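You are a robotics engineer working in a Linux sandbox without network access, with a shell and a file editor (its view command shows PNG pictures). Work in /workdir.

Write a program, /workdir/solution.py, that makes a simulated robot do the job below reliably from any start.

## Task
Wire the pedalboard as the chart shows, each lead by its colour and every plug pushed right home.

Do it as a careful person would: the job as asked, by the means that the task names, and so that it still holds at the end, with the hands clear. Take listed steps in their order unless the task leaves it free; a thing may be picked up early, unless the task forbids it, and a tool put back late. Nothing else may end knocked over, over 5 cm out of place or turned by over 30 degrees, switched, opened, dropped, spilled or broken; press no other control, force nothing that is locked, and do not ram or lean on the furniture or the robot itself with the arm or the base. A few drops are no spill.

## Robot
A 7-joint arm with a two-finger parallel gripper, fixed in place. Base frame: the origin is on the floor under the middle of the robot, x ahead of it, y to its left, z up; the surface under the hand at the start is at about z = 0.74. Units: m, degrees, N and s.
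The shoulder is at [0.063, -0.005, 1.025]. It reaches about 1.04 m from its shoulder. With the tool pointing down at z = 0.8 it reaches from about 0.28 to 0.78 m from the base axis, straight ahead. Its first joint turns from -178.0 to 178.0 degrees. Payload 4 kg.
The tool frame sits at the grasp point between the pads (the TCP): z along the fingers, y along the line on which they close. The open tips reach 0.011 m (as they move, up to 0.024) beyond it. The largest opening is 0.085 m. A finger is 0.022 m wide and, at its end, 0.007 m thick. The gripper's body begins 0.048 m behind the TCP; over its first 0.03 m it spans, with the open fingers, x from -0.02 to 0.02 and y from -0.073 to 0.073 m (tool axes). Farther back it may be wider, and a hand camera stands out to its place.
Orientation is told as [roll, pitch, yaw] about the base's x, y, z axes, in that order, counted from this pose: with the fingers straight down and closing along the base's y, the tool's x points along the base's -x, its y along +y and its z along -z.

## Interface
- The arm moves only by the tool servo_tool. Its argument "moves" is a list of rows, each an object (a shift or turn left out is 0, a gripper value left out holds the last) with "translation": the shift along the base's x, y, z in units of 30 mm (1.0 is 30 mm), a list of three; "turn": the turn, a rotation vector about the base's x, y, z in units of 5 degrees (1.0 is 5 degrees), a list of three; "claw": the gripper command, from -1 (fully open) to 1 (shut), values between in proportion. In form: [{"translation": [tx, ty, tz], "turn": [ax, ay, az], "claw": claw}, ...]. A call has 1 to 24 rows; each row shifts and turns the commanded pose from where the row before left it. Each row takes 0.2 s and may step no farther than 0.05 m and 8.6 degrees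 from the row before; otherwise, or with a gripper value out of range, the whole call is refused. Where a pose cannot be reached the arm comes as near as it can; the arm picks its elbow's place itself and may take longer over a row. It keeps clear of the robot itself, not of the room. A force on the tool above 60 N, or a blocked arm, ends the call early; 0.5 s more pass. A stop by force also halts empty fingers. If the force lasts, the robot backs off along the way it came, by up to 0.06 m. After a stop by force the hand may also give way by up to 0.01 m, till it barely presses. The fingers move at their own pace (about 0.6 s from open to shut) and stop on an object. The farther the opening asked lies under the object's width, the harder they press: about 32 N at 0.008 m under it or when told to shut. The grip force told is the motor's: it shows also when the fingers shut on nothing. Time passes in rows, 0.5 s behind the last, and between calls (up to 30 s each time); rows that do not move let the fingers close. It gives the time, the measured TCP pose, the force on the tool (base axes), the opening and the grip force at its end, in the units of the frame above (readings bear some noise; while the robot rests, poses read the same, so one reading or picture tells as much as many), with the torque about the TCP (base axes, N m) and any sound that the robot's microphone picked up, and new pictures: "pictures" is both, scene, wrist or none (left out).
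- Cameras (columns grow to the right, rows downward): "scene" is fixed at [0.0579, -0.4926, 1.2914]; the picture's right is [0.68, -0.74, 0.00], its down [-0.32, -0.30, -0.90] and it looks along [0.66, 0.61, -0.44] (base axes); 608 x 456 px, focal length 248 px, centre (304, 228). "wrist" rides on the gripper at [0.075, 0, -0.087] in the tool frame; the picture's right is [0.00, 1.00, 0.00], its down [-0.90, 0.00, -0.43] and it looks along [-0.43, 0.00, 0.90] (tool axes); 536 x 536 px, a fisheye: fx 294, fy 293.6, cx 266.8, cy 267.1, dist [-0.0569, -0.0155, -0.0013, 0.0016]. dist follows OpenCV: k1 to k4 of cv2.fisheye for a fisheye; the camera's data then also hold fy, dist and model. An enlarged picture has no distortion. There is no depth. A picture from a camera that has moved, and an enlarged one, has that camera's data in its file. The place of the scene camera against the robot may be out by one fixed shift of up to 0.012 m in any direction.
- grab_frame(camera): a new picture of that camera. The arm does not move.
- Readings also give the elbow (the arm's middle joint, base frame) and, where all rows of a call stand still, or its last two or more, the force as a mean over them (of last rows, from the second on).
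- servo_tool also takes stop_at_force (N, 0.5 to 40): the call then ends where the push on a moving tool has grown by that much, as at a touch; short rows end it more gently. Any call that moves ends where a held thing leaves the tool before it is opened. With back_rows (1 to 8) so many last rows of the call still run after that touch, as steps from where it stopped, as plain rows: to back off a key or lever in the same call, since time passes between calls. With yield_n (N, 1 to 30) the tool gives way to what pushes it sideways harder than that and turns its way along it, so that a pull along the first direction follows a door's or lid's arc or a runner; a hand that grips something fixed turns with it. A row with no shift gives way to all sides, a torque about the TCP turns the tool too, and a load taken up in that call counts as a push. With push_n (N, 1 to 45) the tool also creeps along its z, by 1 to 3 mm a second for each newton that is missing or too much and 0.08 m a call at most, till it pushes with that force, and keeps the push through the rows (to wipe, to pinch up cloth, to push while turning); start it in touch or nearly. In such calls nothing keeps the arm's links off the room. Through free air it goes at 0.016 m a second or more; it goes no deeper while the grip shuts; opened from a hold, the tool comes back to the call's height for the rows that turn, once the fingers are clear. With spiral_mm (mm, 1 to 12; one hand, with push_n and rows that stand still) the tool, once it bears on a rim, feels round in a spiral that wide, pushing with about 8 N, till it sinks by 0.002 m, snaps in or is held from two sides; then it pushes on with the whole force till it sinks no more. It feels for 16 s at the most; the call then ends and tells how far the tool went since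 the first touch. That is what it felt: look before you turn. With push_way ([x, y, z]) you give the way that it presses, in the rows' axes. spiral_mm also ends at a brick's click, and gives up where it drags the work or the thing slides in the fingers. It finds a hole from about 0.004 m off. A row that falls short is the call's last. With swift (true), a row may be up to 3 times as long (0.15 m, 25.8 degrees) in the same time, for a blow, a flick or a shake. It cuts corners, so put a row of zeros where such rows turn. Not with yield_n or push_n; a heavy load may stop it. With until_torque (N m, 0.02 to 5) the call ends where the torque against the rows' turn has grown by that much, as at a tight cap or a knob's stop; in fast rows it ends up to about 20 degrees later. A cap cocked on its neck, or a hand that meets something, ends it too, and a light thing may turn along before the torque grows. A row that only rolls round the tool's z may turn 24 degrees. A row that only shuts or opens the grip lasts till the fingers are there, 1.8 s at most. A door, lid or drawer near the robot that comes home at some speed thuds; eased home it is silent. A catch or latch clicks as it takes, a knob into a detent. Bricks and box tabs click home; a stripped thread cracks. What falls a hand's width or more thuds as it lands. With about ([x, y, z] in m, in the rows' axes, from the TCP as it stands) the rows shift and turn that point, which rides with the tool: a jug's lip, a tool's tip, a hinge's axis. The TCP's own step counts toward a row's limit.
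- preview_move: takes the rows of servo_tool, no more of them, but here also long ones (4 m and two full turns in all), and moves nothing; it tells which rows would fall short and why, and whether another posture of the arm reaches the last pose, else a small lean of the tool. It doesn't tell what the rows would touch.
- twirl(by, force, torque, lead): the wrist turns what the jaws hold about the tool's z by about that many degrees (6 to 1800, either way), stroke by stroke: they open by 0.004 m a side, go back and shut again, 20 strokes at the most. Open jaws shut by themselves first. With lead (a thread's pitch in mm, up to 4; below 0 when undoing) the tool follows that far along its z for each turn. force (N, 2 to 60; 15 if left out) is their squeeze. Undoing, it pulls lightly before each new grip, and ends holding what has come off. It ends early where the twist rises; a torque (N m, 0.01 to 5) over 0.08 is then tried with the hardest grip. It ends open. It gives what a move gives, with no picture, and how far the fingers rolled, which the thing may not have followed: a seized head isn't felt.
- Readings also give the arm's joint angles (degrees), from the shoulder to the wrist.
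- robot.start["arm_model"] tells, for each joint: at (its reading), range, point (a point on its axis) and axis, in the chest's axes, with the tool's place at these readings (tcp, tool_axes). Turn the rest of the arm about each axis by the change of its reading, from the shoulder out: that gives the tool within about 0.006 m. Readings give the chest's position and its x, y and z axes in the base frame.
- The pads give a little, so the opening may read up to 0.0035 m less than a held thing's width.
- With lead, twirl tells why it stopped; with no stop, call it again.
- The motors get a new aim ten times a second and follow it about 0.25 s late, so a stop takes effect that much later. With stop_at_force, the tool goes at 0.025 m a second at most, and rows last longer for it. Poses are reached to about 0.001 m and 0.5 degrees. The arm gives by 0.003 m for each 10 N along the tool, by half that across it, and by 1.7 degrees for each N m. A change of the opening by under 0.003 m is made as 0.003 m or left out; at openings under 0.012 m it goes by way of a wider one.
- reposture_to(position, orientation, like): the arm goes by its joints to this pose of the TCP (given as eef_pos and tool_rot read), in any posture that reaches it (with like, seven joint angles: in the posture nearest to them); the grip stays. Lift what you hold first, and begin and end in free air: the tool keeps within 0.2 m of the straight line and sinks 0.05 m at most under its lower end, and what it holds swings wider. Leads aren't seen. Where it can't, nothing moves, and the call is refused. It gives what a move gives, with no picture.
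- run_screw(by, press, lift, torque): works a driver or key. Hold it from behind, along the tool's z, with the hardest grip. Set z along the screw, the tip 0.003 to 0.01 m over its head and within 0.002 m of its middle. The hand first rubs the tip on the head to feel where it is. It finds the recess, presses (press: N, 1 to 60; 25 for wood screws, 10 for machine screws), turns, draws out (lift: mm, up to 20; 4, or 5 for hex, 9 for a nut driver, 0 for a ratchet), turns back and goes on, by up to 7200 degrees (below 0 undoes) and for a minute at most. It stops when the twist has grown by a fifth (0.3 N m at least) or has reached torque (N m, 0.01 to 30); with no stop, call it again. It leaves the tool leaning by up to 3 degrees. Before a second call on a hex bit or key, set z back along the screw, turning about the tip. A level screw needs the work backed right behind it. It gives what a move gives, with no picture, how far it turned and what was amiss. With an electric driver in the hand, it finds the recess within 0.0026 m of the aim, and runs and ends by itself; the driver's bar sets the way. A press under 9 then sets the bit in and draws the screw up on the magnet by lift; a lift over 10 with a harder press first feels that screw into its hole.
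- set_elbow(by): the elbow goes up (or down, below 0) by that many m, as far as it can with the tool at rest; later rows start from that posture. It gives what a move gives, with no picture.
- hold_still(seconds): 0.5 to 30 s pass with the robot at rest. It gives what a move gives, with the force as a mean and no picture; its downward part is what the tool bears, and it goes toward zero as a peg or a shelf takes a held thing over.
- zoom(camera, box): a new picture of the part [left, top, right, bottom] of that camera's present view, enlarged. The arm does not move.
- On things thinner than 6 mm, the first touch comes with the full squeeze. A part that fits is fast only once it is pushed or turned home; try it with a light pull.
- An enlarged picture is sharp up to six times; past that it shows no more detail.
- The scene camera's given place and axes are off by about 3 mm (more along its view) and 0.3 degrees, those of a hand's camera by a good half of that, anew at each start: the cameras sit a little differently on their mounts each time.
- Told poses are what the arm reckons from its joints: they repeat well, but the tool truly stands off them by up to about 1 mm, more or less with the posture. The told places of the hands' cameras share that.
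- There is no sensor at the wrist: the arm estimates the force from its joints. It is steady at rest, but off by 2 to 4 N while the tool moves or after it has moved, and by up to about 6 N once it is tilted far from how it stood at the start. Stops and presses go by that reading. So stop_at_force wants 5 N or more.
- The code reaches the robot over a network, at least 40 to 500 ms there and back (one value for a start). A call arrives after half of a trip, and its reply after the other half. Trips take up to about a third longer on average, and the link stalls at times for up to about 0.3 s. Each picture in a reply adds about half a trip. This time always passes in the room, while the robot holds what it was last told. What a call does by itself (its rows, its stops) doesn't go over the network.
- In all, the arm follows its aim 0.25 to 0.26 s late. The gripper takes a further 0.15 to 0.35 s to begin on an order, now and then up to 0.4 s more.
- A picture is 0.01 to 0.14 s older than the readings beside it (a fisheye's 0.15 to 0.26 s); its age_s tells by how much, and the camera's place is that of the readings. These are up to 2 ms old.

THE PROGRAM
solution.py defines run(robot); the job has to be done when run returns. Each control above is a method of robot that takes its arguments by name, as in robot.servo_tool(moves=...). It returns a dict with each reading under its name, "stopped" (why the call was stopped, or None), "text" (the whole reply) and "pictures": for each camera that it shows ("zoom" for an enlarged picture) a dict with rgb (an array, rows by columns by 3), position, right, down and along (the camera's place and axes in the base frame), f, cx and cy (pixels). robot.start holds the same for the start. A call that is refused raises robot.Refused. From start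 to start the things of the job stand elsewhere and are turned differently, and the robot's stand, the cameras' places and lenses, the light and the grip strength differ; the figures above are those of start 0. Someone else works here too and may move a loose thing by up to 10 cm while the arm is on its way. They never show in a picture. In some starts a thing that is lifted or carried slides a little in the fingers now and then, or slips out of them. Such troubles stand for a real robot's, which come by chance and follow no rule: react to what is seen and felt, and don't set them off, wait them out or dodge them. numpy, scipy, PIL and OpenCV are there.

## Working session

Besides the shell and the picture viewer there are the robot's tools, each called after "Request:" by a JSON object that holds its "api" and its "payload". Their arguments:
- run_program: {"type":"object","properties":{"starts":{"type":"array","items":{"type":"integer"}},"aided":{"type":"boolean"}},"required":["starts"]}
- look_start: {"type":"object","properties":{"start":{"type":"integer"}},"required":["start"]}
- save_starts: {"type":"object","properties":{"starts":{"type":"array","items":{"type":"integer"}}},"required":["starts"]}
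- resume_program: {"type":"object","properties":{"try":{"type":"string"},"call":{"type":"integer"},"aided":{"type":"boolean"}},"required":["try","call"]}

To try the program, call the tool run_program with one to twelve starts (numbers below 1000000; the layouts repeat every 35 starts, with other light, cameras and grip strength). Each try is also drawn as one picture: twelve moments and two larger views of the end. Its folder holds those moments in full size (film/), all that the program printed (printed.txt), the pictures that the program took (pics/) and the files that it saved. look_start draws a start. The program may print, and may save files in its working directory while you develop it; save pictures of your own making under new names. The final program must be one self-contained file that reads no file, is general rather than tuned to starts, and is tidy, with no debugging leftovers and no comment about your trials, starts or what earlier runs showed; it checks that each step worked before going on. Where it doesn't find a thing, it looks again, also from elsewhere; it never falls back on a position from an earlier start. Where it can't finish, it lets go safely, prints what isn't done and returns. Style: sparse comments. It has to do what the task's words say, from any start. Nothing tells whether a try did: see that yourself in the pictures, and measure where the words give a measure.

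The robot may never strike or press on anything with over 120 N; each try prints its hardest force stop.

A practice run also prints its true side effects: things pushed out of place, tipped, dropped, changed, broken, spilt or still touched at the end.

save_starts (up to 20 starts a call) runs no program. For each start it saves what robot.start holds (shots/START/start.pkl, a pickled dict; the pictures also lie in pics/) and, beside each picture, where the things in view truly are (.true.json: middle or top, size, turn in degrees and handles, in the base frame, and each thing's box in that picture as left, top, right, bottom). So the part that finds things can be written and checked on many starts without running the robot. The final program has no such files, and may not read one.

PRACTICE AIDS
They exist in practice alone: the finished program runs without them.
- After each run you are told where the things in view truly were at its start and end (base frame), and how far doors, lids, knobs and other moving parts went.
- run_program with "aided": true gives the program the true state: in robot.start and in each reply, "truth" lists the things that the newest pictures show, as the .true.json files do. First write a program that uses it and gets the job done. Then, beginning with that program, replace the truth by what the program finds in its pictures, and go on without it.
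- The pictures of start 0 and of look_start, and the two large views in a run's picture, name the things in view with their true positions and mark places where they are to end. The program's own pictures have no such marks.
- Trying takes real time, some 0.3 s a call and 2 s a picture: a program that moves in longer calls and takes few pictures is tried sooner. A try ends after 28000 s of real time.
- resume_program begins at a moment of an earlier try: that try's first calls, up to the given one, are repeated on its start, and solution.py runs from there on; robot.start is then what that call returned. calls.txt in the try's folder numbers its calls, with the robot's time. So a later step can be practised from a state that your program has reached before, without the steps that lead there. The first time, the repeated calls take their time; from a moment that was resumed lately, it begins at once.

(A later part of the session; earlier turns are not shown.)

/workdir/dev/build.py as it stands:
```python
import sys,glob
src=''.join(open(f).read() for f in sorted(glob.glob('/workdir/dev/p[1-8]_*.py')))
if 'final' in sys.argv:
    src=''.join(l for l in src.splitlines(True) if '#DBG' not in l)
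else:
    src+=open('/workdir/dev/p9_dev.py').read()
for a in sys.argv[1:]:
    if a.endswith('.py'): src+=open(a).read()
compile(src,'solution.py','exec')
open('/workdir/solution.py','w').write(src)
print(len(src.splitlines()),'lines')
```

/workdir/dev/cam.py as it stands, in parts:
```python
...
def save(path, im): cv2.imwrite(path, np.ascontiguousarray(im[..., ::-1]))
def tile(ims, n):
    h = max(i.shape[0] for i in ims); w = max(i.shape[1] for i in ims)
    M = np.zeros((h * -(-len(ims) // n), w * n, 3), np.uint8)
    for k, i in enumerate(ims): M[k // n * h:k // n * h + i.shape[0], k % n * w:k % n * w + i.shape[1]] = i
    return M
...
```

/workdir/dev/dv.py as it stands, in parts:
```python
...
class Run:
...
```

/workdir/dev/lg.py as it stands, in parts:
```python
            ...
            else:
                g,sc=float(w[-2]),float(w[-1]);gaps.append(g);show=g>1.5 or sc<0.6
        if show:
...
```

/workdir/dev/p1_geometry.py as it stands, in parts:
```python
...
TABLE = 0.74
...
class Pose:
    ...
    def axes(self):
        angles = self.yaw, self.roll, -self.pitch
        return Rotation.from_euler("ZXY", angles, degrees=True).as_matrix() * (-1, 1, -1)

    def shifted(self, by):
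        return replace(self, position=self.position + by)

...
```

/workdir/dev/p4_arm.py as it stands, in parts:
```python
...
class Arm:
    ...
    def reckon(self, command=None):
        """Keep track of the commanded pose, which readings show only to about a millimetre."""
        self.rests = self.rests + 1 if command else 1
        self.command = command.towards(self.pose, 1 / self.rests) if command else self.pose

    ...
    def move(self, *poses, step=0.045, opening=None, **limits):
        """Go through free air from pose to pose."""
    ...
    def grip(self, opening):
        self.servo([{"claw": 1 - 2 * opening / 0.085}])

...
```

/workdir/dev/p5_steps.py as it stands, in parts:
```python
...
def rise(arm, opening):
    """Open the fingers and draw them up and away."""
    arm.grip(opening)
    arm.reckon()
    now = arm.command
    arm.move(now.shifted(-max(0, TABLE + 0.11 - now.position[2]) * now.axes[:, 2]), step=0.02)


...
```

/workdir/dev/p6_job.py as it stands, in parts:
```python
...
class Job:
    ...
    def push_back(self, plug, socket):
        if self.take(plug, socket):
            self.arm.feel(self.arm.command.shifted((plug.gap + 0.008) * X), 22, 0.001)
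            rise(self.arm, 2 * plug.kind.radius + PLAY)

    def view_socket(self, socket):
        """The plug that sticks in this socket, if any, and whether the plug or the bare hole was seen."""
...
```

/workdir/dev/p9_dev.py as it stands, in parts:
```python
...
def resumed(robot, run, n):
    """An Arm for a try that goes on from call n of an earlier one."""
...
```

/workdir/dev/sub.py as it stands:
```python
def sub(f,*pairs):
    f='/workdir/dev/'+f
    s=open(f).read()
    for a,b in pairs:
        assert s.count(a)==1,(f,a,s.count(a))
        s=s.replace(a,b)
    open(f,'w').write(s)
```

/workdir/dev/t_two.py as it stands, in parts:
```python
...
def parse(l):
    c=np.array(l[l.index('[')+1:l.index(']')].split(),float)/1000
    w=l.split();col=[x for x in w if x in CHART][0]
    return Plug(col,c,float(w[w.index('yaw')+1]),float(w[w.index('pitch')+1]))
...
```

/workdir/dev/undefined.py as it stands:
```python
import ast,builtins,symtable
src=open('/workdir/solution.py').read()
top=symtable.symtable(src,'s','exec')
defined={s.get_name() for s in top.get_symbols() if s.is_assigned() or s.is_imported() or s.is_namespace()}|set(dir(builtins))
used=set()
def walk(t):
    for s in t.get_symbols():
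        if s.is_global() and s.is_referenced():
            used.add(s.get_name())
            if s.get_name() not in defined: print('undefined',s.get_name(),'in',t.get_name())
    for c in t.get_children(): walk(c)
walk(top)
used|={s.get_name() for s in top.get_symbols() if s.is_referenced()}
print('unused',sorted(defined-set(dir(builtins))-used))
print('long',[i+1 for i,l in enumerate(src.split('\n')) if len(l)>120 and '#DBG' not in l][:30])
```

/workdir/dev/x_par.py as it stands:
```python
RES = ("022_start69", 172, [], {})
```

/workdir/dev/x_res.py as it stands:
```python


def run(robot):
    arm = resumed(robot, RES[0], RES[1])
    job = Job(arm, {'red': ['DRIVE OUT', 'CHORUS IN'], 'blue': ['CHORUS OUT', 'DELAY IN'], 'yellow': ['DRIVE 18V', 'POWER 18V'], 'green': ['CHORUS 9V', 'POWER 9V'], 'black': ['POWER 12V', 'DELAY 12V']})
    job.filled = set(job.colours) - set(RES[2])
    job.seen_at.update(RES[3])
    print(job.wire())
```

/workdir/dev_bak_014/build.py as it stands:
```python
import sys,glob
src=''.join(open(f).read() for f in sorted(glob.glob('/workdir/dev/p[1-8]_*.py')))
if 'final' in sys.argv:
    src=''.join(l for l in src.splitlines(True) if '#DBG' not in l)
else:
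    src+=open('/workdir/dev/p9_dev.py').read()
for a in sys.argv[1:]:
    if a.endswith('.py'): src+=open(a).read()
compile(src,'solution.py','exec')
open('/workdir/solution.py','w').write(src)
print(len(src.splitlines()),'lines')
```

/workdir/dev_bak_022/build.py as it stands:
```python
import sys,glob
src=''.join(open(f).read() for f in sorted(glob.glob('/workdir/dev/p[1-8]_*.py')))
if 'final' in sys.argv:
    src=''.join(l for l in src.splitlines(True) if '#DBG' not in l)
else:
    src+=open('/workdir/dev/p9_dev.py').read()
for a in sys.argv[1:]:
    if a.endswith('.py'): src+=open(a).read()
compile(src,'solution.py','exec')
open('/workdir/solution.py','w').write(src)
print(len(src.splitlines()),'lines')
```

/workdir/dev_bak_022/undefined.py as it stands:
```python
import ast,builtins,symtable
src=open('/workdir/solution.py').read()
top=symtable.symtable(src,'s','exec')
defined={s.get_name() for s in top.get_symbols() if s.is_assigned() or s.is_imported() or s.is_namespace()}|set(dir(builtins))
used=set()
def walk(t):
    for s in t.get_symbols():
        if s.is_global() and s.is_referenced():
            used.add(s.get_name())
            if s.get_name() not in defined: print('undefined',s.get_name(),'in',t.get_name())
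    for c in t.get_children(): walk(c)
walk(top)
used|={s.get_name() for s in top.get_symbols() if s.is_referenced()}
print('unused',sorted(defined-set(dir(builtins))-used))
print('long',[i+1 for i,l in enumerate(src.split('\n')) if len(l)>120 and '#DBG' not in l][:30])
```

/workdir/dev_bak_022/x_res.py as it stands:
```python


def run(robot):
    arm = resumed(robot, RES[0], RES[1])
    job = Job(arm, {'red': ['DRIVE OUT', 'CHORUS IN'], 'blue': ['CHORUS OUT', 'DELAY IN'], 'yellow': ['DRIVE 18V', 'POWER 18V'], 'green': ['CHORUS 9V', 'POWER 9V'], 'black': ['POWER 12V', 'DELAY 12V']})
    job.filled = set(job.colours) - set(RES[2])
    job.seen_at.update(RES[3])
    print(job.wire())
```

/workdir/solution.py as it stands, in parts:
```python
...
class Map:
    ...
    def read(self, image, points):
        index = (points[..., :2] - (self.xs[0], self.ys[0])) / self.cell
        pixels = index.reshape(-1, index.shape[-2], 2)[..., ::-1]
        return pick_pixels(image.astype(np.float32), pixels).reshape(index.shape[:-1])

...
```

```bash
cd /workdir/dev; grep -v " face " ../runs/023_start69/log.txt | cut -c1-260 | head -40; sed -i 's/show=g>1.5 or sc<0.6/show=g>0.5 or sc<0.7/; s/(.SETBACK.,.TOW./("CREPT",'"'"'SETBACK'"'"','"'"'TOW'"'"'/' lg.py; echo 'RES = ("014_start37", 266, [], {})' > x_par.py; python3 build.py x_res.py x_par.py
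```

```text
  0    0.0 calibrate [ 3.41 -0.76 -2.3 ]
  1  480.9       . servo 4  [  -4.9 -240.3  902.5] [0.1, 0.1, 45.3] F [0.4 0.6 0.3] w 0.0235 j [-45, -144, -78, -15] e 1.27 
  2  480.9 seat DELAY 12V 0.1 0.92
  3  482.2       . servo 2  [  -5.3 -199.8  903.5] [0.0, 0.1, 45.3] F [-0.6 -0.8 -0.3] w 0.0235 j [-45, -144, -78, -19] e 1.27 
  4  482.2 seat DELAY IN 0.02 1.0
  5  483.7       . servo 3  [  -5.1 -140.2  903.3] [-0.2, -0.2, 44.9] F [-1.3  0.3 -0.5] w 0.0235 j [-44, -144, -77, -25] e 1.27 
  6  483.7 CREPT POWER 12V 1.73
  7  486.2       . servo 8  [ -27.  -109.8  812. ] [0.0, -11.9, 45.0] F [1.6 0.6 0.8] w 0.0196 j [-42, -130, -47, -45] e 1.29 
  8  487.8       . servo 5 8 [ -22.6 -109.6  794.2] [0.0, -11.9, 44.9] F [-0.6  0.8  1. ] w 0.0196 j [-40, -129, -46, -46] e 1.27 
  8  487.8 down [-0.12  0.16 -0.65]
  9  489.0       . servo 1  [ -22.8 -109.9  794.6] [0.0, -11.9, 44.9] F [-1.3  0.   1.2] w 0.0108 j [-40, -129, -46, -46] e 1.28 
 10  491.6       . servo 10 22 [ -20.7 -110.   795. ] [-0.2, -11.1, 45.0] F [-18.2  -1.    6. ] w 0.0108 j [-41, -129, -47, -45] e 1.27 
 11  493.2       . servo 1  [ -20.6 -109.9  795.1] [-0.2, -11.1, 44.9] F [-1.   1.1  0.6] w 0.0205 j [-41, -129, -47, -45] e 1.27 
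 12  494.6       . servo 4  [ -22.8 -109.8  848.7] [0.0, -12.2, 44.9] F [ 0.6 -0.  -0.9] w 0.0205 j [-44, -132, -51, -43] e 1.3 
 13  495.9       . servo 3  [  -1.2 -139.7  902.8] [0.3, -0.3, 45.2] F [ 0.   0.7 -0.3] w 0.0205 j [-46, -142, -78, -25] e 1.27 
 14  495.9 seat POWER 12V 0.03 0.92
 15  497.3       . servo 2  [ -2.4 -99.7 903.2] [0.0, -0.3, 45.2] F [-0.4 -0.4 -0.6] w 0.0205 j [-46, -142, -79, -29] e 1.27 
 16  497.3 seat POWER 9V 0.12 1.0
 17  498.6       . servo 2  [ -3.2 -59.7 902.6] [0.0, -0.3, 45.2] F [ 0.6 -0.1  0.1] w 0.0205 j [-45, -142, -79, -32] e 1.26 
 18  498.6 seat POWER 18V 0.06 1.0
 19  500.2       . servo 3  [ -3.9  -0.2 902.8] [0.0, -0.3, 45.1] F [ 0.1  0.1 -0.2] w 0.0205 j [-45, -142, -82, -35] e 1.25 
 20  500.2 seat CHORUS OUT 0.19 1.0
 21  501.4       . servo 2  [ -4.2  40.  902.7] [0.0, -0.3, 45.1] F [-0.7  0.6 -0.5] w 0.0205 j [-44, -142, -84, -37] e 1.24 
 22  501.4 seat CHORUS 9V 0.21 1.0
 23  502.8       . servo 2  [ -4.   80.2 902.5] [0.0, -0.3, 45.1] F [0.1 0.2 0.9] w 0.0205 j [-44, -141, -86, -38] e 1.23 
 24  502.8 seat CHORUS IN 0.28 1.0
 25  504.4       . servo 3  [-12.8 140.4 906.6] [0.0, -3.1, 45.2] F [ 0.9  0.8 -0.2] w 0.0205 j [-43, -140, -86, -43] e 1.22 
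 26  504.4 seat DRIVE OUT 0.02 0.96
 27  505.9       . servo 2  [-21.5 180.  910.1] [0.0, -6.2, 44.9] F [ 0.6  0.2 -0.2] w 0.0205 j [-42, -138, -84, -47] e 1.22 
 28  505.9 seat DRIVE 18V -0.04 1.0
 29  507.9       . servo 6  [-73.8  -0.2 969.6] [0.1, -0.1, 45.2] F [ 0.1  0.2 -0.3] w 0.0205 j [-47, -147, -82, -40] e 1.32 
1480 lines
```

Request:
{"api": "resume_program", "payload": {"try": "014_start37", "call": 266}}

```text
start 37: the program ran to its end; ended at 688 s after 30 calls; force stops 0; side effects: none; picture: runs/024_start37/film.png
truly, at the start (base frame, m): red patch lead middle [0.212, 0.31, 0.744]; red jack plug middle [0.252, 0.402, 0.747], turned -42.0 degrees; red jack plug middle [0.299, 0.359, 0.747], turned -42.0 degrees; blue patch lead middle [0.054, 0.633, 0.743]; blue jack plug middle [0.102, 0.737, 0.747], turned -41.0 degrees; blue jack plug middle [0.151, 0.695, 0.747], turned -41.0 degrees; yellow power lead middle [0.212, 0.479, 0.742]; yellow power plug middle [0.312, 0.536, 0.745], turned -75.0 degrees; yellow power plug middle [0.326, 0.475, 0.745], turned -78.0 degrees; green power lead middle [0.491, 0.233, 0.743]; green power plug middle [0.487, 0.331, 0.745], turned -16.0 degrees; green power plug middle [0.548, 0.313, 0.745], turned -16.0 degrees; black power lead middle [0.148, 0.548, 0.743]; black power plug middle [0.179, 0.636, 0.745], turned -37.0 degrees; black power plug middle [0.228, 0.596, 0.745], turned -41.0 degrees; pick tin middle [0.631, 0.065, 0.749], turned -45.0 degrees
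truly, at the end (base frame, m): red patch lead middle [0.219, 0.59, 0.761]; red jack plug middle [0.307, 0.605, 0.777], turned -46.0 degrees; red jack plug middle [0.265, 0.647, 0.777], turned -45.0 degrees; blue patch lead middle [0.374, 0.416, 0.767]; blue jack plug middle [0.505, 0.407, 0.777], turned -46.0 degrees; blue jack plug middle [0.364, 0.548, 0.777], turned -44.0 degrees; yellow power lead middle [0.252, 0.523, 0.758]; yellow power plug middle [0.232, 0.67, 0.777], turned -44.0 degrees; yellow power plug middle [0.401, 0.5, 0.777], turned -46.0 degrees; green power lead middle [0.335, 0.481, 0.791]; green power plug middle [0.43, 0.472, 0.777], turned 137.0 degrees; green power plug middle [0.331, 0.571, 0.777], turned 135.0 degrees; black power lead middle [0.448, 0.353, 0.775]; black power plug middle [0.528, 0.373, 0.777], turned -46.0 degrees; black power plug middle [0.458, 0.444, 0.777], turned -45.0 degrees; wiring chart middle [0.571, 0.685, 0.873], turned -48.0 degrees
[]
```

```bash
cd /workdir/dev; grep -v " face " ../runs/024_start37/log.txt | cut -c1-200 | sed -n 12,28p; python3 - <<'E'
from dv import *
import shutil
ims=[]
for run,idx in (('023_start69',(2,3)),('024_start37',(6,7))):
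    fs=sorted(glob.glob(f'/workdir/runs/{run}/pics/*.png'));fs=[f for f in fs if 'zoom' in f]
    print(len(fs),[os.path.basename(f) for f in fs][:12])
    for k in idx: ims.append(cv2.resize(cv2.imread(fs[k])[...,::-1],(450,450),interpolation=cv2.INTER_AREA))
save('/workdir/pics/a.png',tile(ims,4))
E
```

```text
 11  666.1       . servo 3  [ -4.9  -0.1 902.6] [0.0, 0.1, 45.0] F [ 0.8  0.1 -0.1] w 0.0196 j [-60, -130, -85, -38] e 1.23 
 12  666.1 seat CHORUS OUT 0.35 1.0
 13  667.7       . servo 2  [ -5.1  40.  903. ] [0.1, 0.0, 45.1] F [0.1 0.1 1.1] w 0.0196 j [-59, -130, -86, -40] e 1.23 
 14  667.7 CREPT CHORUS 9V 2.29
 15  670.5       . servo 9  [-26.5  70.3 812.6] [-0.1, -11.7, 45.1] F [-0.6  0.9  1. ] w 0.0196 j [-54, -118, -60, -61] e 1.24 
 16  672.2       . servo 5 8 [-22.8  70.3 795.2] [-0.1, -11.7, 45.1] F [-0.3  1.3  1.7] w 0.0196 j [-53, -117, -59, -62] e 1.23 
 16  672.2 down [ 0.25 -0.08  0.35]
 17  673.4       . servo 1  [-23.1  70.3 795.2] [-0.1, -11.7, 45.1] F [-0.9  1.1  1.9] w 0.0108 j [-53, -116, -59, -62] e 1.23 
 18  676.3       . servo 11 22 [-20.7  70.3 795.2] [-0.3, -11.3, 45.2] F [-19.9  -3.3   7.4] w 0.0108 j [-53, -117, -60, -61] e 1.22 
 19  678.0       . servo 1  [-20.7  70.3 795.2] [-0.3, -11.3, 45.2] F [-1.6  0.8  1.8] w 0.0204 j [-53, -117, -60, -61] e 1.22 
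 20  679.5       . servo 4  [-22.9  70.1 849.1] [-0.1, -11.9, 45.2] F [0.6 0.9 1.3] w 0.0204 j [-56, -120, -63, -58] e 1.25 
 21  680.8       . servo 3  [ -0.6  40.  902.3] [0.2, -0.5, 44.7] F [-0.8  0.4  2.2] w 0.0204 j [-58, -130, -85, -40] e 1.23 
 22  680.8 seat CHORUS 9V -0.0 1.0
 23  682.3       . servo 2  [ -2.1  80.  902.9] [-0.1, -0.1, 44.8] F [-1.1  0.7 -0.6] w 0.0204 j [-58, -130, -87, -41] e 1.22 
 24  682.3 seat CHORUS IN -0.01 1.0
 25  684.1       . servo 3  [ -2.7 139.8 903.4] [-0.1, -0.2, 44.8] F [-0.4  0.4  0.2] w 0.0204 j [-56, -130, -90, -42] e 1.2 
 26  684.1 seat DRIVE OUT 0.2 0.92
11 ['207_zoom.png', '209_zoom.png', '211_zoom.png', '220_zoom.png', '222_zoom.png', '224_zoom.png', '226_zoom.png', '228_zoom.png', '230_zoom.png', '232_zoom.png', '234_zoom.png']
11 ['308_zoom.png', '310_zoom.png', '312_zoom.png', '314_zoom.png', '316_zoom.png', '318_zoom.png', '320_zoom.png', '328_zoom.png', '330_zoom.png', '332_zoom.png', '335_zoom.png']
```

View /workdir/pics/a.png

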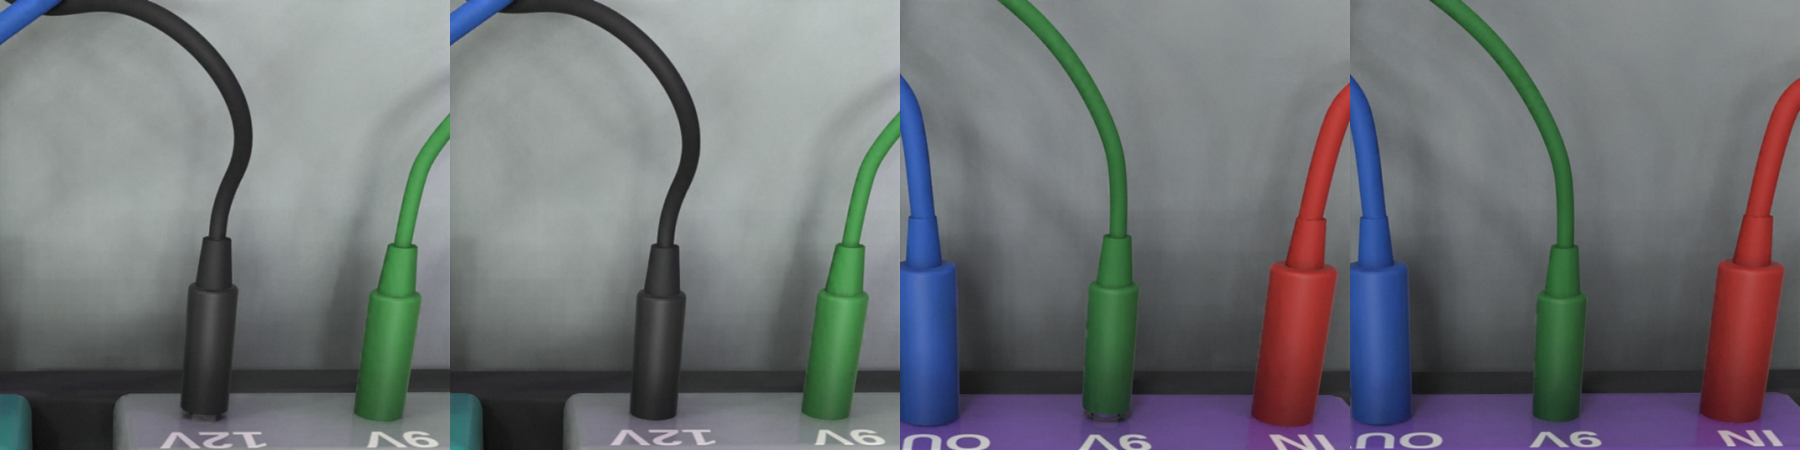

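```bash
cd /workdir/dev; python3 - <<'E'
from dv import *
r=Run('022_start69')
for n in (97,98,100,101,102,103): print(n,r.C[n][2].get('joint angles'),r.C[n][2].get('elbow'));
print(r.C[100][2]['text'][:900])
print(r.C[0][2]['arm_model'])
E
grep -c "out of reach" ../runs/0{14,17,21,22}_*/log.txt | grep -v ":0"; cat p9_dev.py | head -70
```

```text
97 [69.5, 68.0, -40.3, 48.1, -133.4, -68.9, -57.0] [0.202, 0.3619, 1.1859]
98 [77.8, 81.7, -42.2, 7.7, -136.9, -94.4, -38.2] [0.1539, 0.4049, 1.0901]
100 [79.8, 81.2, -42.5, 1.1, -136.2, -99.4, -35.6] [0.141, 0.407, 1.0941]
101 [79.8, 81.2, -42.5, 1.2, -136.2, -99.4, -35.6] [0.141, 0.407, 1.0941]
102 [79.2, 79.1, -42.9, 3.1, -136.1, -99.6, -36.4] [0.1441, 0.4039, 1.109]
103 [72.6, 57.4, -43.2, 35.9, -142.3, -92.7, -51.4] [0.1723, 0.334, 1.255]
time: 271.2
eef_pos: [0.1933, 0.7059, 0.832]
tool_rot: [-1.9, 0.3, 44.8]
force: [-1.0, -0.4, -1.4]
ft_torque: [0.1, -0.18, -0.13]
grip_width: 0.0196
grasp_force: 0.1
joint angles: [79.8, 81.2, -42.5, 1.1, -136.2, -99.4, -35.6]
elbow: [0.141, 0.407, 1.0941]
out of reach, approached as far as the arm can: row 3 (row 3: joint 4 at its end (1 is at the shoulder); short by 0.017 m and 0.0 degrees)
joints allow a turn about the tool's z of: [130.0, -210.0]
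chest position: [0.0001, 0.0, 1.0249]
chest axes: [[1.0, 0.0, 0.0], [0.0, 1.0, 0.0], [0.0, 0.0, 1.0]]
{'at': [66.98, 15.82, -0.86, 85.43, 0.32, 78.74, 112.25], 'range': [[-175.0, 175.0], [-126.0, 126.0], [-175.0, 175.0], [2.0, 145.0], [-175.0, 175.0], [-117.0, 117.0], [-175.0, 175.0]], 'point': [[0.06, 0.0, -0.1284], [0.0649, -0.0021, 0.0], [0.0933, 0.0482, 0.2024], [0.1098, 0.1034, 0.4048], [0.181, 0.2951, 0.3642], [0.22, 0.3914, 0.3435], [0.2201, 0.3915, 0.1761]], 'axis': [[0.0, 0.0, 1.0], [-0.9203, 0.3911, 0.0], [-0.1067, -0.251, -0.9621], [-0.9259, 0.3779, 0.0041], [-0.3699, -0.9084, 0.1951], [-0.9263, 0.3769, -0.0014], [-0.0014, 0.0003, 1.0]], 'slides': [False, False, False, False, False, False, False], 'tcp': [0.2202, 0.3914, 0.034], 'tool_axes': [[-1.0, -0.0019, -0.0014], [-0.0019, 1.0, -0.0003], [0.0014, -0.0003, -1.0]]}
../runs/014_start43/log.txt:1
../runs/021_start67/log.txt:2
../runs/022_start69/log.txt:2


import pickle as _pickle, time as _time
np.set_printoptions(precision=2, suppress=True, linewidth=200)
_LOG = open("log.txt", "w")
_S = dict(origin=np.zeros(3), frame=np.eye(3), truth=[], n=0, t=0)
_STD = ('time', 'eef_pos', 'tool_rot', 'force:', 'ft_torque', 'grip_width', 'grasp_force', 'joint', 'elbow', 'chest', 'mean f')


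def log(*a):
    print("%3d %6.1f" % (_S["n"], _S["t"]), *[round(float(x), 2) if isinstance(x, (float, np.floating)) else x for x in a], file=_LOG, flush=True)


def true_plugs(truth):
    yaw0 = bearing(_S["frame"][:, 0])
    out = []
    for t in truth:
        if "plug" in t["name"]:
            p = Plug(t["name"].split()[0], (np.array(t["centre"]) - _S["origin"]) @ _S["frame"], wrapped(t.get("yaw", 0) + 90 - yaw0), 90 - t.get("tilt", 90))
            p.centre = p.at(-0.010 if "jack" in t["name"] else 0)
            out.append(p)
    return out


def logplug(tag, p, *more):
    T = [q for q in true_plugs(_S["truth"]) if q.colour == p.colour]
    err = ""
    if T:
        q = min(T, key=lambda q: np.linalg.norm(q.centre - p.centre))
        err = "err %s yaw %.1f truepitch %.0f" % (np.round((p.centre - q.centre) * 1000, 1), wrapped(p.yaw - q.yaw), q.pitch)
    log(tag, p.colour, np.round(p.centre * 1000, 1), "yaw %.1f pitch %.1f score %.2f" % (p.yaw, p.pitch, p.score), *more, err)


class _Logged:
    def __init__(s, robot):
        s._r, s.start, s.Refused = robot, robot.start, robot.Refused
        s._f = open("log.pkl", "wb")
        s._keep("start", {}, robot.start)

    def _keep(s, name, kw, r):
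        d = dict(r)
        d["pictures"] = {k: {a: b for a, b in p.items() if a != "rgb"} for k, p in r.get("pictures", {}).items()}
        _pickle.dump((name, kw, d), s._f); s._f.flush()

    def __getattr__(s, name):
        def call(**kw):
            try:
                r = getattr(s._r, name)(**kw)
            except s.Refused as e:
                _pickle.dump((name, kw, str(e)), s._f)
                _S["n"] += 1
                log("   !refused", name, e)
                raise
            _S["n"] += 1
            _S["t"] = r.get("time", _S["t"])
            if r.get("pictures"):
                _S["truth"] = r.get("truth", [])
            s._keep(name, kw, r)
            if "eef_pos" in r:
                extra = [l[:70] for l in r["text"].split("\n") if l and not l.startswith(_STD)]
                log("      .", name[:5], len(kw.get("moves", [])), kw.get("stop_at_force", ""), np.round((r["eef_pos"] - _S["origin"]) @ _S["frame"] * 1000, 1), r["tool_rot"],
                    "F", np.round(np.array(r["force"]) @ _S["frame"], 1), "w", str(r["grip_width"]), "j", [int(r["joint angles"][k]) for k in (2, 4, 5, 6)], "e", r["elbow"][2], extra or "")
            return r
        return call


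def _frame(origin, frame):
    _S["origin"], _S["frame"] = origin, frame
    _pickle.dump((origin, frame), open("frame.pkl", "wb"))
```

```bash
cd /workdir/dev; python3 - <<'E'
from sub import sub
sub('p5_steps.py',
('''    """Open the fingers and draw them up and away."""
    arm.grip(opening)
    arm.reckon()
    now = arm.command
    arm.move(now.shifted(-max(0, TABLE + 0.11 - now.position[2]) * now.axes[:, 2]), step=0.02)
''','''    """Open the fingers and draw them up and away, leaning back if the arm would be stretched out."""
    arm.grip(opening)
    arm.reckon()
    now = arm.command
    up = now.shifted(-max(0, TABLE + 0.11 - now.position[2]) * now.axes[:, 2])
    arm.move(next(filter(arm.reaches, (replace(up, pitch=up.pitch + lean) for lean in (0, 3, 6, 9))), up), step=0.02)
'''))
sub('p6_job.py',('plug.gap + 0.008','plug.gap + 0.01'))
E
cat > x_rise.py <<'E'


def run(robot):
    arm = resumed(robot, "022_start69", 98)
    rise(arm, 0.02)
    print(arm.reply["text"])
    job = Job(arm, {'yellow': ['DRIVE 18V', 'POWER 18V'], 'red': ['DRIVE OUT', 'CHORUS IN']})
    job.filled = {"DRIVE 18V", "DRIVE OUT", "CHORUS IN"}
    for s in ("DRIVE 18V", "DRIVE OUT", "CHORUS IN"):
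        plug, _ = job.view_socket(s)
        print(s, plug.gap)
        job.push_back(plug, s)
        print(s, job.view_socket(s)[0].gap)
E
python3 build.py x_rise.py
```

```text
1485 lines
```

Request:
{"api": "resume_program", "payload": {"try": "022_start69", "call": 98}}

```text
start 69: the program ran to its end; ended at 313 s after 32 calls; force stops 0; side effects: none; picture: runs/025_start69/film.png
truly, at the start (base frame, m): red patch lead middle [0.301, 0.395, 0.744]; red jack plug middle [0.382, 0.455, 0.747], turned -72.0 degrees; red jack plug middle [0.401, 0.394, 0.747], turned -72.0 degrees; blue patch lead middle [0.033, 0.616, 0.744]; blue jack plug middle [0.04, 0.73, 0.747], turned -19.0 degrees; blue jack plug middle [0.095, 0.713, 0.747], turned -18.0 degrees; yellow power lead middle [0.167, 0.456, 0.742]; yellow power plug middle [0.262, 0.522, 0.745], turned -71.0 degrees; yellow power plug middle [0.282, 0.461, 0.745], turned -71.0 degrees; green power lead middle [0.291, 0.248, 0.742]; green power plug middle [0.327, 0.338, 0.745], turned -41.0 degrees; green power plug middle [0.376, 0.296, 0.745], turned -41.0 degrees; black power lead middle [0.101, 0.574, 0.743]; black power plug middle [0.148, 0.654, 0.745], turned -50.0 degrees; black power plug middle [0.189, 0.605, 0.745], turned -50.0 degrees
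truly, at the end (base frame, m): red patch lead middle [0.183, 0.619, 0.763]; red jack plug middle [0.272, 0.64, 0.777], turned -45.0 degrees; red jack plug middle [0.23, 0.682, 0.777], turned -45.0 degrees; blue patch lead middle [0.033, 0.616, 0.744]; blue jack plug middle [0.04, 0.73, 0.747], turned -19.0 degrees; blue jack plug middle [0.095, 0.713, 0.747], turned -18.0 degrees; yellow power lead middle [0.153, 0.562, 0.751]; yellow power plug middle [0.196, 0.705, 0.777], turned -45.0 degrees; yellow power plug middle [0.283, 0.473, 0.746], turned -106.0 degrees; green power lead middle [0.291, 0.248, 0.742]; green power plug middle [0.327, 0.338, 0.745], turned -41.0 degrees; green power plug middle [0.376, 0.296, 0.745], turned -41.0 degrees; black power lead middle [0.405, 0.397, 0.799]; black power plug middle [0.493, 0.409, 0.777], turned -45.0 degrees; black power plug middle [0.421, 0.478, 0.777], turned -46.0 degrees; wiring chart middle [0.559, 0.692, 0.873], turned -44.0 degrees
time: 271.4
eef_pos: [0.1937, 0.7082, 0.8499]
tool_rot: [-2.3, -8.4, 45.1]
force: [-0.4, -0.7, -0.2]
ft_torque: [0.21, -0.05, -0.19]
grip_width: 0.0196
grasp_force: 0.1
joint angles: [73.0, 69.1, -41.4, 33.1, -133.7, -81.5, -50.3]
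elbow: [0.1809, 0.373, 1.1788]
joints allow a turn about the tool's z of: [130.0, -230.0]
chest position: [0.0001, 0.0, 1.0249]
chest axes: [[1.0, 0.0, 0.0], [0.0, 1.0, 0.0], [0.0, 0.0, 1.0]]
DRIVE 18V -0.00011202873584813776
DRIVE 18V -1.1656540808846136e-05
DRIVE OUT 2.0010206755460835e-07
DRIVE OUT 0.0001304591515257844
CHORUS IN 0.0002599749081380158
CHORUS IN 0.00023088013267238625
```

```bash
cd /workdir/dev; python3 build.py final && python3 undefined.py; cd ..; grep -n "DBG\|log(\|logplug\|DEV\|open(\|pickle\|truth\|#" solution.py; python3 -c "import ast;ast.parse(open('solution.py').read())"; python3 -m pyflakes solution.py 2>&1 | head; sed -n '/^class Job/,$p' solution.py
```

```text
1346 lines
unused ['LABELS', 'run']
long []
409:            "blue": b - r, "black": -60 * np.log((r + g + b) / 3 + 10)}[colour]
793:# The hand's half widths in x and y at several z of the tool frame.
python3.13: No module named pyflakes
class Job:
    def __init__(self, arm, chart):
        self.arm, self.chart = arm, chart
        self.colours = {socket: colour for colour, sockets in chart.items() for socket in sockets}
        self.order, self.swapped = list(ORDER), []
        self.filled, self.doubtful = set(), set()
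        self.seen_at = {}
        self.forget_troubles()

    def forget_troubles(self):
        self.mistaken, self.tows, self.setbacks, self.blocked = [], [], 0, False

    def wired(self, colour):
        return self.filled.issuperset(self.chart[colour])

    def loose(self, table, colour):
        """The plugs of this colour that are not in a socket."""
        seated = lattice((-0.005, -0.02, -0.035), [SOCKETS[name] for name in self.filled], SOCKET_Z)
        seated = table.view.on_level(table.view.project(seated), TABLE + 0.005)
        return [plug for plug in table.plugs(colour) if plug.centre[0] > -0.3 and abs(plug.centre[1]) < 0.47
                and all(np.linalg.norm(seated - plug.centre, axis=1) > 0.012)]

    def survey(self, y):
        look_down(self.arm, -0.15, y)
        return Map(self.arm.look(), (-0.14, y), 0.28)

    def find(self, colour, count):
        """Look from ever more places till so many loose plugs of this colour are plainly seen, and map them."""
        found, best = [], None
        first = np.clip(self.seen_at.get(colour, 0.0), -0.3, 0.3)
        others = [y for y in span(0.3, 0.15) if abs(y - first) > 0.05]
        for y in (first, *sorted(others, key=lambda y: abs(y - first))):
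            table = self.survey(y)
            for other, share in table.shares.items():
                spots = table.grid[(share > 0.5) & (table.grid[..., 0] > -0.25)]
                if other not in self.seen_at and len(spots) > 300:
                    self.seen_at[other] = np.median(spots[:, 1])
            plugs = [plug for plug in self.loose(table, colour)
                     if all(np.linalg.norm(plug.centre - spot) > 0.012 for spot in self.mistaken)]
            if sum(plug.score - 0.4 for plug in plugs[:count]) > sum(plug.score - 0.4 for plug in found):
                found, best = plugs[:count], table
            if len(found) == count and found[-1].score > 0.68:
                break
        return found, best

    def examine(self, plug):
        """Look straight down on the plug; returns it, measured, with a map of what lies round it."""
        arm = self.arm
        for _ in range(3):
            look_down(arm, *plug.centre[:2], HOVER, plug.yaw, 2 * plug.kind.radius + PLAY)
            view = arm.zoom(plug.centre + box(0, 0.065, 0.065, 0) @ turned(Z, plug.yaw).T)
            table = Map(view, plug.centre, 0.06, 0.0005)
            plugs = [seen for seen in self.loose(table, plug.colour) if seen.score > 0.55]
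            if not plugs:
                break
            seen = measure_lying(min(plugs, key=lambda seen: np.linalg.norm(seen.centre - plug.centre)), view)
            if np.linalg.norm(seen.centre - plug.centre) < 0.02 and abs(wrapped(seen.yaw - plug.yaw)) < 30:
                return seen, table
            plug = seen
        self.mistaken.append(plug.centre)
        raise Setback(f"the {plug.colour} plug is not where it was seen")

    def pick(self, plug, table, socket):
        """Take the plug by its body; None if something is in the way."""
        arm, kind, point = self.arm, plug.kind, plug.at(HOLD_AT)
        covered = table.read(table.others(plug.colour), plug.at(np.arange(-0.02, kind.half, 0.001)[:, None])).sum()
        if covered > 2.5 or table.crowding(point, plug.yaw, kind.radius) > 115:
            return None
        for pose in grasps(arm, self.filled, point, plug.yaw, kind.radius, 6 + 6 * min(self.setbacks, 2)):
            home = aim(arm, Held.of(plug, pose), socket_place(socket), spare=0.03)
            if pose.pitch >= -3 and abs(wrapped(pose.yaw - plug.yaw)) < 5 and home and abs(home.roll) <= 6:
                break
        else:
            return None
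        if come_down(arm, pose, kind.radius):
            held = Held.of(plug, arm.pose)
            held.centre[1] = 0
            arm.grip(0)
            if abs(arm.width - 2 * kind.radius) < 0.0012:
                return held
        self.blocked = arm.width > 0.002
        rise(arm, max(arm.width + 0.004, 2 * kind.radius + PLAY))
        raise Setback(f"the fingers did not close on the {plug.colour} plug alone")

    def tow(self, plug, anchor):
        """Bring a plug that can't be taken into the open by its cord."""
        arm, colour, kind = self.arm, plug.colour, plug.kind
        self.blocked = False
        table = self.survey(np.clip(plug.centre[1], -0.3, 0.3))
        close = Map(arm.zoom(box(plug.at(-0.05), 0.12, 0.12, 0)), plug.at(-0.05), 0.13, 0.0007)
        body = plug.at(np.arange(kind.half + kind.pin, -kind.half - BOOT, -CORD_STEP)[:, None])
        cord = close.trace(colour, plug.at(-kind.half - BOOT), plug.yaw + 180, 0.12)
        line, radii = np.r_[body, cord], np.repeat([kind.radius, CORD_RADIUS], [len(body), len(cord)])
        crossings = np.flatnonzero(close.read(close.others(colour), line[:-6]) > 0.6)
        spots = list(best_pinch(arm, self.filled, close, colour, line, radii, max([len(body) + 2, *(crossings + 4)])))
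        if not spots:
            raise Setback(f"the {colour} lead can't be pinched anywhere")
        k, pose = spots[min(3 * (self.setbacks // 2), len(spots) - 1)]
        overhang = max(k * CORD_STEP - kind.pin - kind.half, 0)
        end = clear_place(arm, self.filled, table, colour, pose, overhang, anchor, self.tows)
        come_down(arm, pose.shifted(-0.002 * Z), radii[k])
        arm.grip(0)
        if not 0.001 < arm.width < 2 * radii[max(k - 5, 0)] + 0.002:
            rise(arm, arm.width + PLAY)
            raise Setback(f"the fingers did not close on the {colour} lead alone")
        pulls = np.arange(max([1, *(crossings[crossings < k] + 3)])) * CORD_STEP
        if anchor is not None:
            spans = np.linalg.norm(pose.position - np.outer(pulls, heading(pose.yaw)) - anchor, axis=1)
            pulls = pulls[spans <= max(spans[0], LENGTHS[colour] - overhang)]
        drawn = pose.shifted(0.004 * Z - pulls[-1] * heading(pose.yaw))
        drawn.position[:2] = np.clip(drawn.position[:2], (-0.3, -0.37), (max(pose.position[0], -0.06), 0.35))
        self.tows.append(end)
        arm.move(drawn, drawn.shifted(CARRY * Z), end.shifted(CARRY * Z + 0.015 * heading(end.yaw)),
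                 end.shifted(0.02 * Z), step=0.02, stop_at_force=TAUT)
        lay_down(arm)
        self.seen_at[colour] = (end.position + 0.03 * heading(end.yaw))[1]
        self.mistaken = []

    def lay_anew(self, socket):
        """Free a lead's loose end by lifting the lead from its seated one."""
        colour = self.colours[socket]
        self.forget_troubles()
        plug, _ = self.view_socket(socket)
        held = plug and self.unplug(plug, socket)
        if not held:
            raise Setback(f"the {colour} plug in {socket} can't be taken")
        side = -np.sign(SOCKETS[socket])
        self.seen_at[colour] = SOCKETS[socket] + 0.22 * side
        hoist(self.arm, held, side)
        self.seat(held, socket)

    def step(self, colour):
        """Seat one more plug of this lead, or clear the way for that."""
        arm = self.arm
        empty = [name for name in self.chart[colour] if name not in self.filled]
        seated = next((name for name in self.chart[colour] if name in self.filled), None)
        troubles = len(self.tows) + self.setbacks
        plugs, table = self.find(colour, len(empty))
        if not plugs:
            self.mistaken = []
            if any(self.inspect(name) for name in empty):
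                return None
        if seated and (not plugs or troubles >= 3):
            return self.lay_anew(seated)
        if not plugs:
            raise Setback(f"no {colour} plug was found")
        if not seated and self.give_way(colour, table):
            return None
        middle = np.mean([plug.centre[1] for plug in plugs])
        near, far = (pick(empty, key=lambda name: abs(SOCKETS[name] - middle)) for pick in (min, max))
        spans = max(np.linalg.norm(plug.centre - socket_place(far)) for plug in plugs) < LENGTHS[colour] - 0.06
        socket = far if spans else near
        plugs.sort(key=lambda plug: abs(plug.centre[1] - SOCKETS[socket]), reverse=troubles % 5 >= 3)
        anchor = socket_place(seated) if seated else None
        self.seen_at[colour] = plugs[0].centre[1]
        plug, table = self.examine(plugs[0])
        held = not self.blocked and self.pick(plug, table, socket)
        if not held:
            return self.tow(plug, anchor)
        carry(arm, held, standoff(arm, held, socket), anchor if seated else plugs[-1].centre)
        self.seen_at[colour] = SOCKETS[socket]
        self.seat(held, socket)
        self.seen_at[colour] = np.clip(plugs[-1].centre[1], SOCKETS[socket] - 0.22, SOCKETS[socket] + 0.22)
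        self.forget_troubles()

    def give_way(self, colour, table):
        """Let a loose lead that lies on this one go first, once for each pair, so that it isn't dragged along."""
        for upper in table.lying_over(colour):
            if not self.wired(upper) and {upper, colour} not in self.swapped:
                self.swapped.append({upper, colour})
                self.order.remove(upper)
                self.order.insert(self.order.index(colour), upper)
                return True
        return False

    def seat(self, held, socket):
        self.doubtful.add(socket)
        plug_in(self.arm, held, socket)
        self.doubtful.discard(socket)
        self.filled.add(socket)
        rise(self.arm, 2 * KINDS[held.colour].radius + PLAY)

    def take(self, plug, socket):
        """Close the fingers on a plug that sticks in this socket; None if they can't get at it."""
        arm, radius = self.arm, plug.kind.radius
        pose = next(grasps(arm, self.filled - {socket}, plug.at(HOLD_AT), 0, radius, 12, SOCKET_Z - 0.009), None)
        if not (pose and come_down(arm, pose, radius)):
            rise(arm, 2 * radius + PLAY)
            return None
        held = Held.of(plug, arm.pose)
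        arm.grip(0)
        return held

    def unplug(self, plug, socket):
        held = self.take(plug, socket)
        if held:
            self.filled.discard(socket)
            self.arm.move(standoff(self.arm, held, socket), step=0.005)
        return held

    def push_back(self, plug, socket):
        if self.take(plug, socket):
            self.arm.feel(self.arm.command.shifted((plug.gap + 0.01) * X), 22, 0.001)
            rise(self.arm, 2 * plug.kind.radius + PLAY)

    def view_socket(self, socket):
        """The plug that sticks in this socket, if any, and whether the plug or the bare hole was seen."""
        arm, hole = self.arm, socket_place(socket)
        for x, y in ((-0.08, -0.03), (-0.11, 0.05), (-0.11, -0.05)):
            look_down(arm, x, hole[1] + y, HOVER + 0.03)
            view = arm.zoom(box(hole - 0.035 * X, 0.045, 0.02, 0))
            plug = measure_plugged(self.colours[socket], hole, view)
            if plug or any(np.linalg.norm(found - hole) < 0.005 for found in find_holes(view)):
                return plug, True
        return None, False

    def inspect(self, socket):
        """See whether this socket's plug is right home; if it isn't, push it back, or else plug it in anew."""
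        plug, seen = self.view_socket(socket)
        if plug and socket in self.filled and 0.0005 < plug.gap < 0.003:
            self.push_back(plug, socket)
            plug, seen = self.view_socket(socket)
        home = plug and socket in self.filled and plug.gap < 0.0009
        if seen and not home:
            self.filled.discard(socket)
            held = plug and self.unplug(plug, socket)
            if held:
                self.seat(held, socket)
        return socket in self.filled

    def let_go(self):
        """Lay down what the fingers hold, away from the board, and bring the hand up."""
        arm = self.arm
        if arm.reply["grasp_force"] > 10 and arm.width > 0.001:
            arm.move(arm.command.shifted(min(0, -0.1 - arm.command.position[0]) * X), step=0.01)
            lay_down(arm)
        else:
            rise(arm, 0.024)

    def attempt(self, action, *arguments):
        try:
            action(*arguments)
        except (Setback, self.arm.robot.Refused) as setback:
            print(f"Trying again: {setback}")
            self.setbacks += 1
            self.blocked |= self.setbacks % 3 == 0
            try:
                self.let_go()
            except (Setback, self.arm.robot.Refused):
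                self.arm.grip(0.024)

    def check(self, sockets):
        """Inspect these sockets, and all filled ones if a plug was heard to pop out."""
        sockets = {*sockets, *(self.filled if "pop" in self.arm.heard else ())}
        self.arm.heard, self.doubtful = "", set()
        for socket in sorted(sockets, key=SOCKETS.get):
            self.attempt(self.inspect, socket)

    def wire(self):
        for _ in range(4):
            tries, last = dict.fromkeys(ORDER, 12), None
            while colour := next((name for name in self.order if tries[name] and not self.wired(name)), None):
                if colour != last:
                    self.forget_troubles()
                last = colour
                tries[colour] -= 1
                self.attempt(self.step, colour)
                self.check(self.doubtful)
            self.check(self.colours)
            if self.filled.issuperset(self.colours) and not self.arm.heard:
                break
        self.attempt(look_down, self.arm, -0.15, 0)
        return [f"{colour} in {socket}" for socket, colour in self.colours.items() if socket not in self.filled]


def run(robot):
    arm = Arm(robot)
    try:
        find_board(arm)
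        chart = read_chart(arm)
    except (Setback, robot.Refused) as setback:
        print(f"No lead is wired: {setback}")
        return
    missing = Job(arm, chart).wire()
    print("Not done: " + ", ".join(missing) if missing else "All ten plugs are home.")
```

```bash
cd /workdir/dev; python3 build.py
```

```text
1472 lines
```

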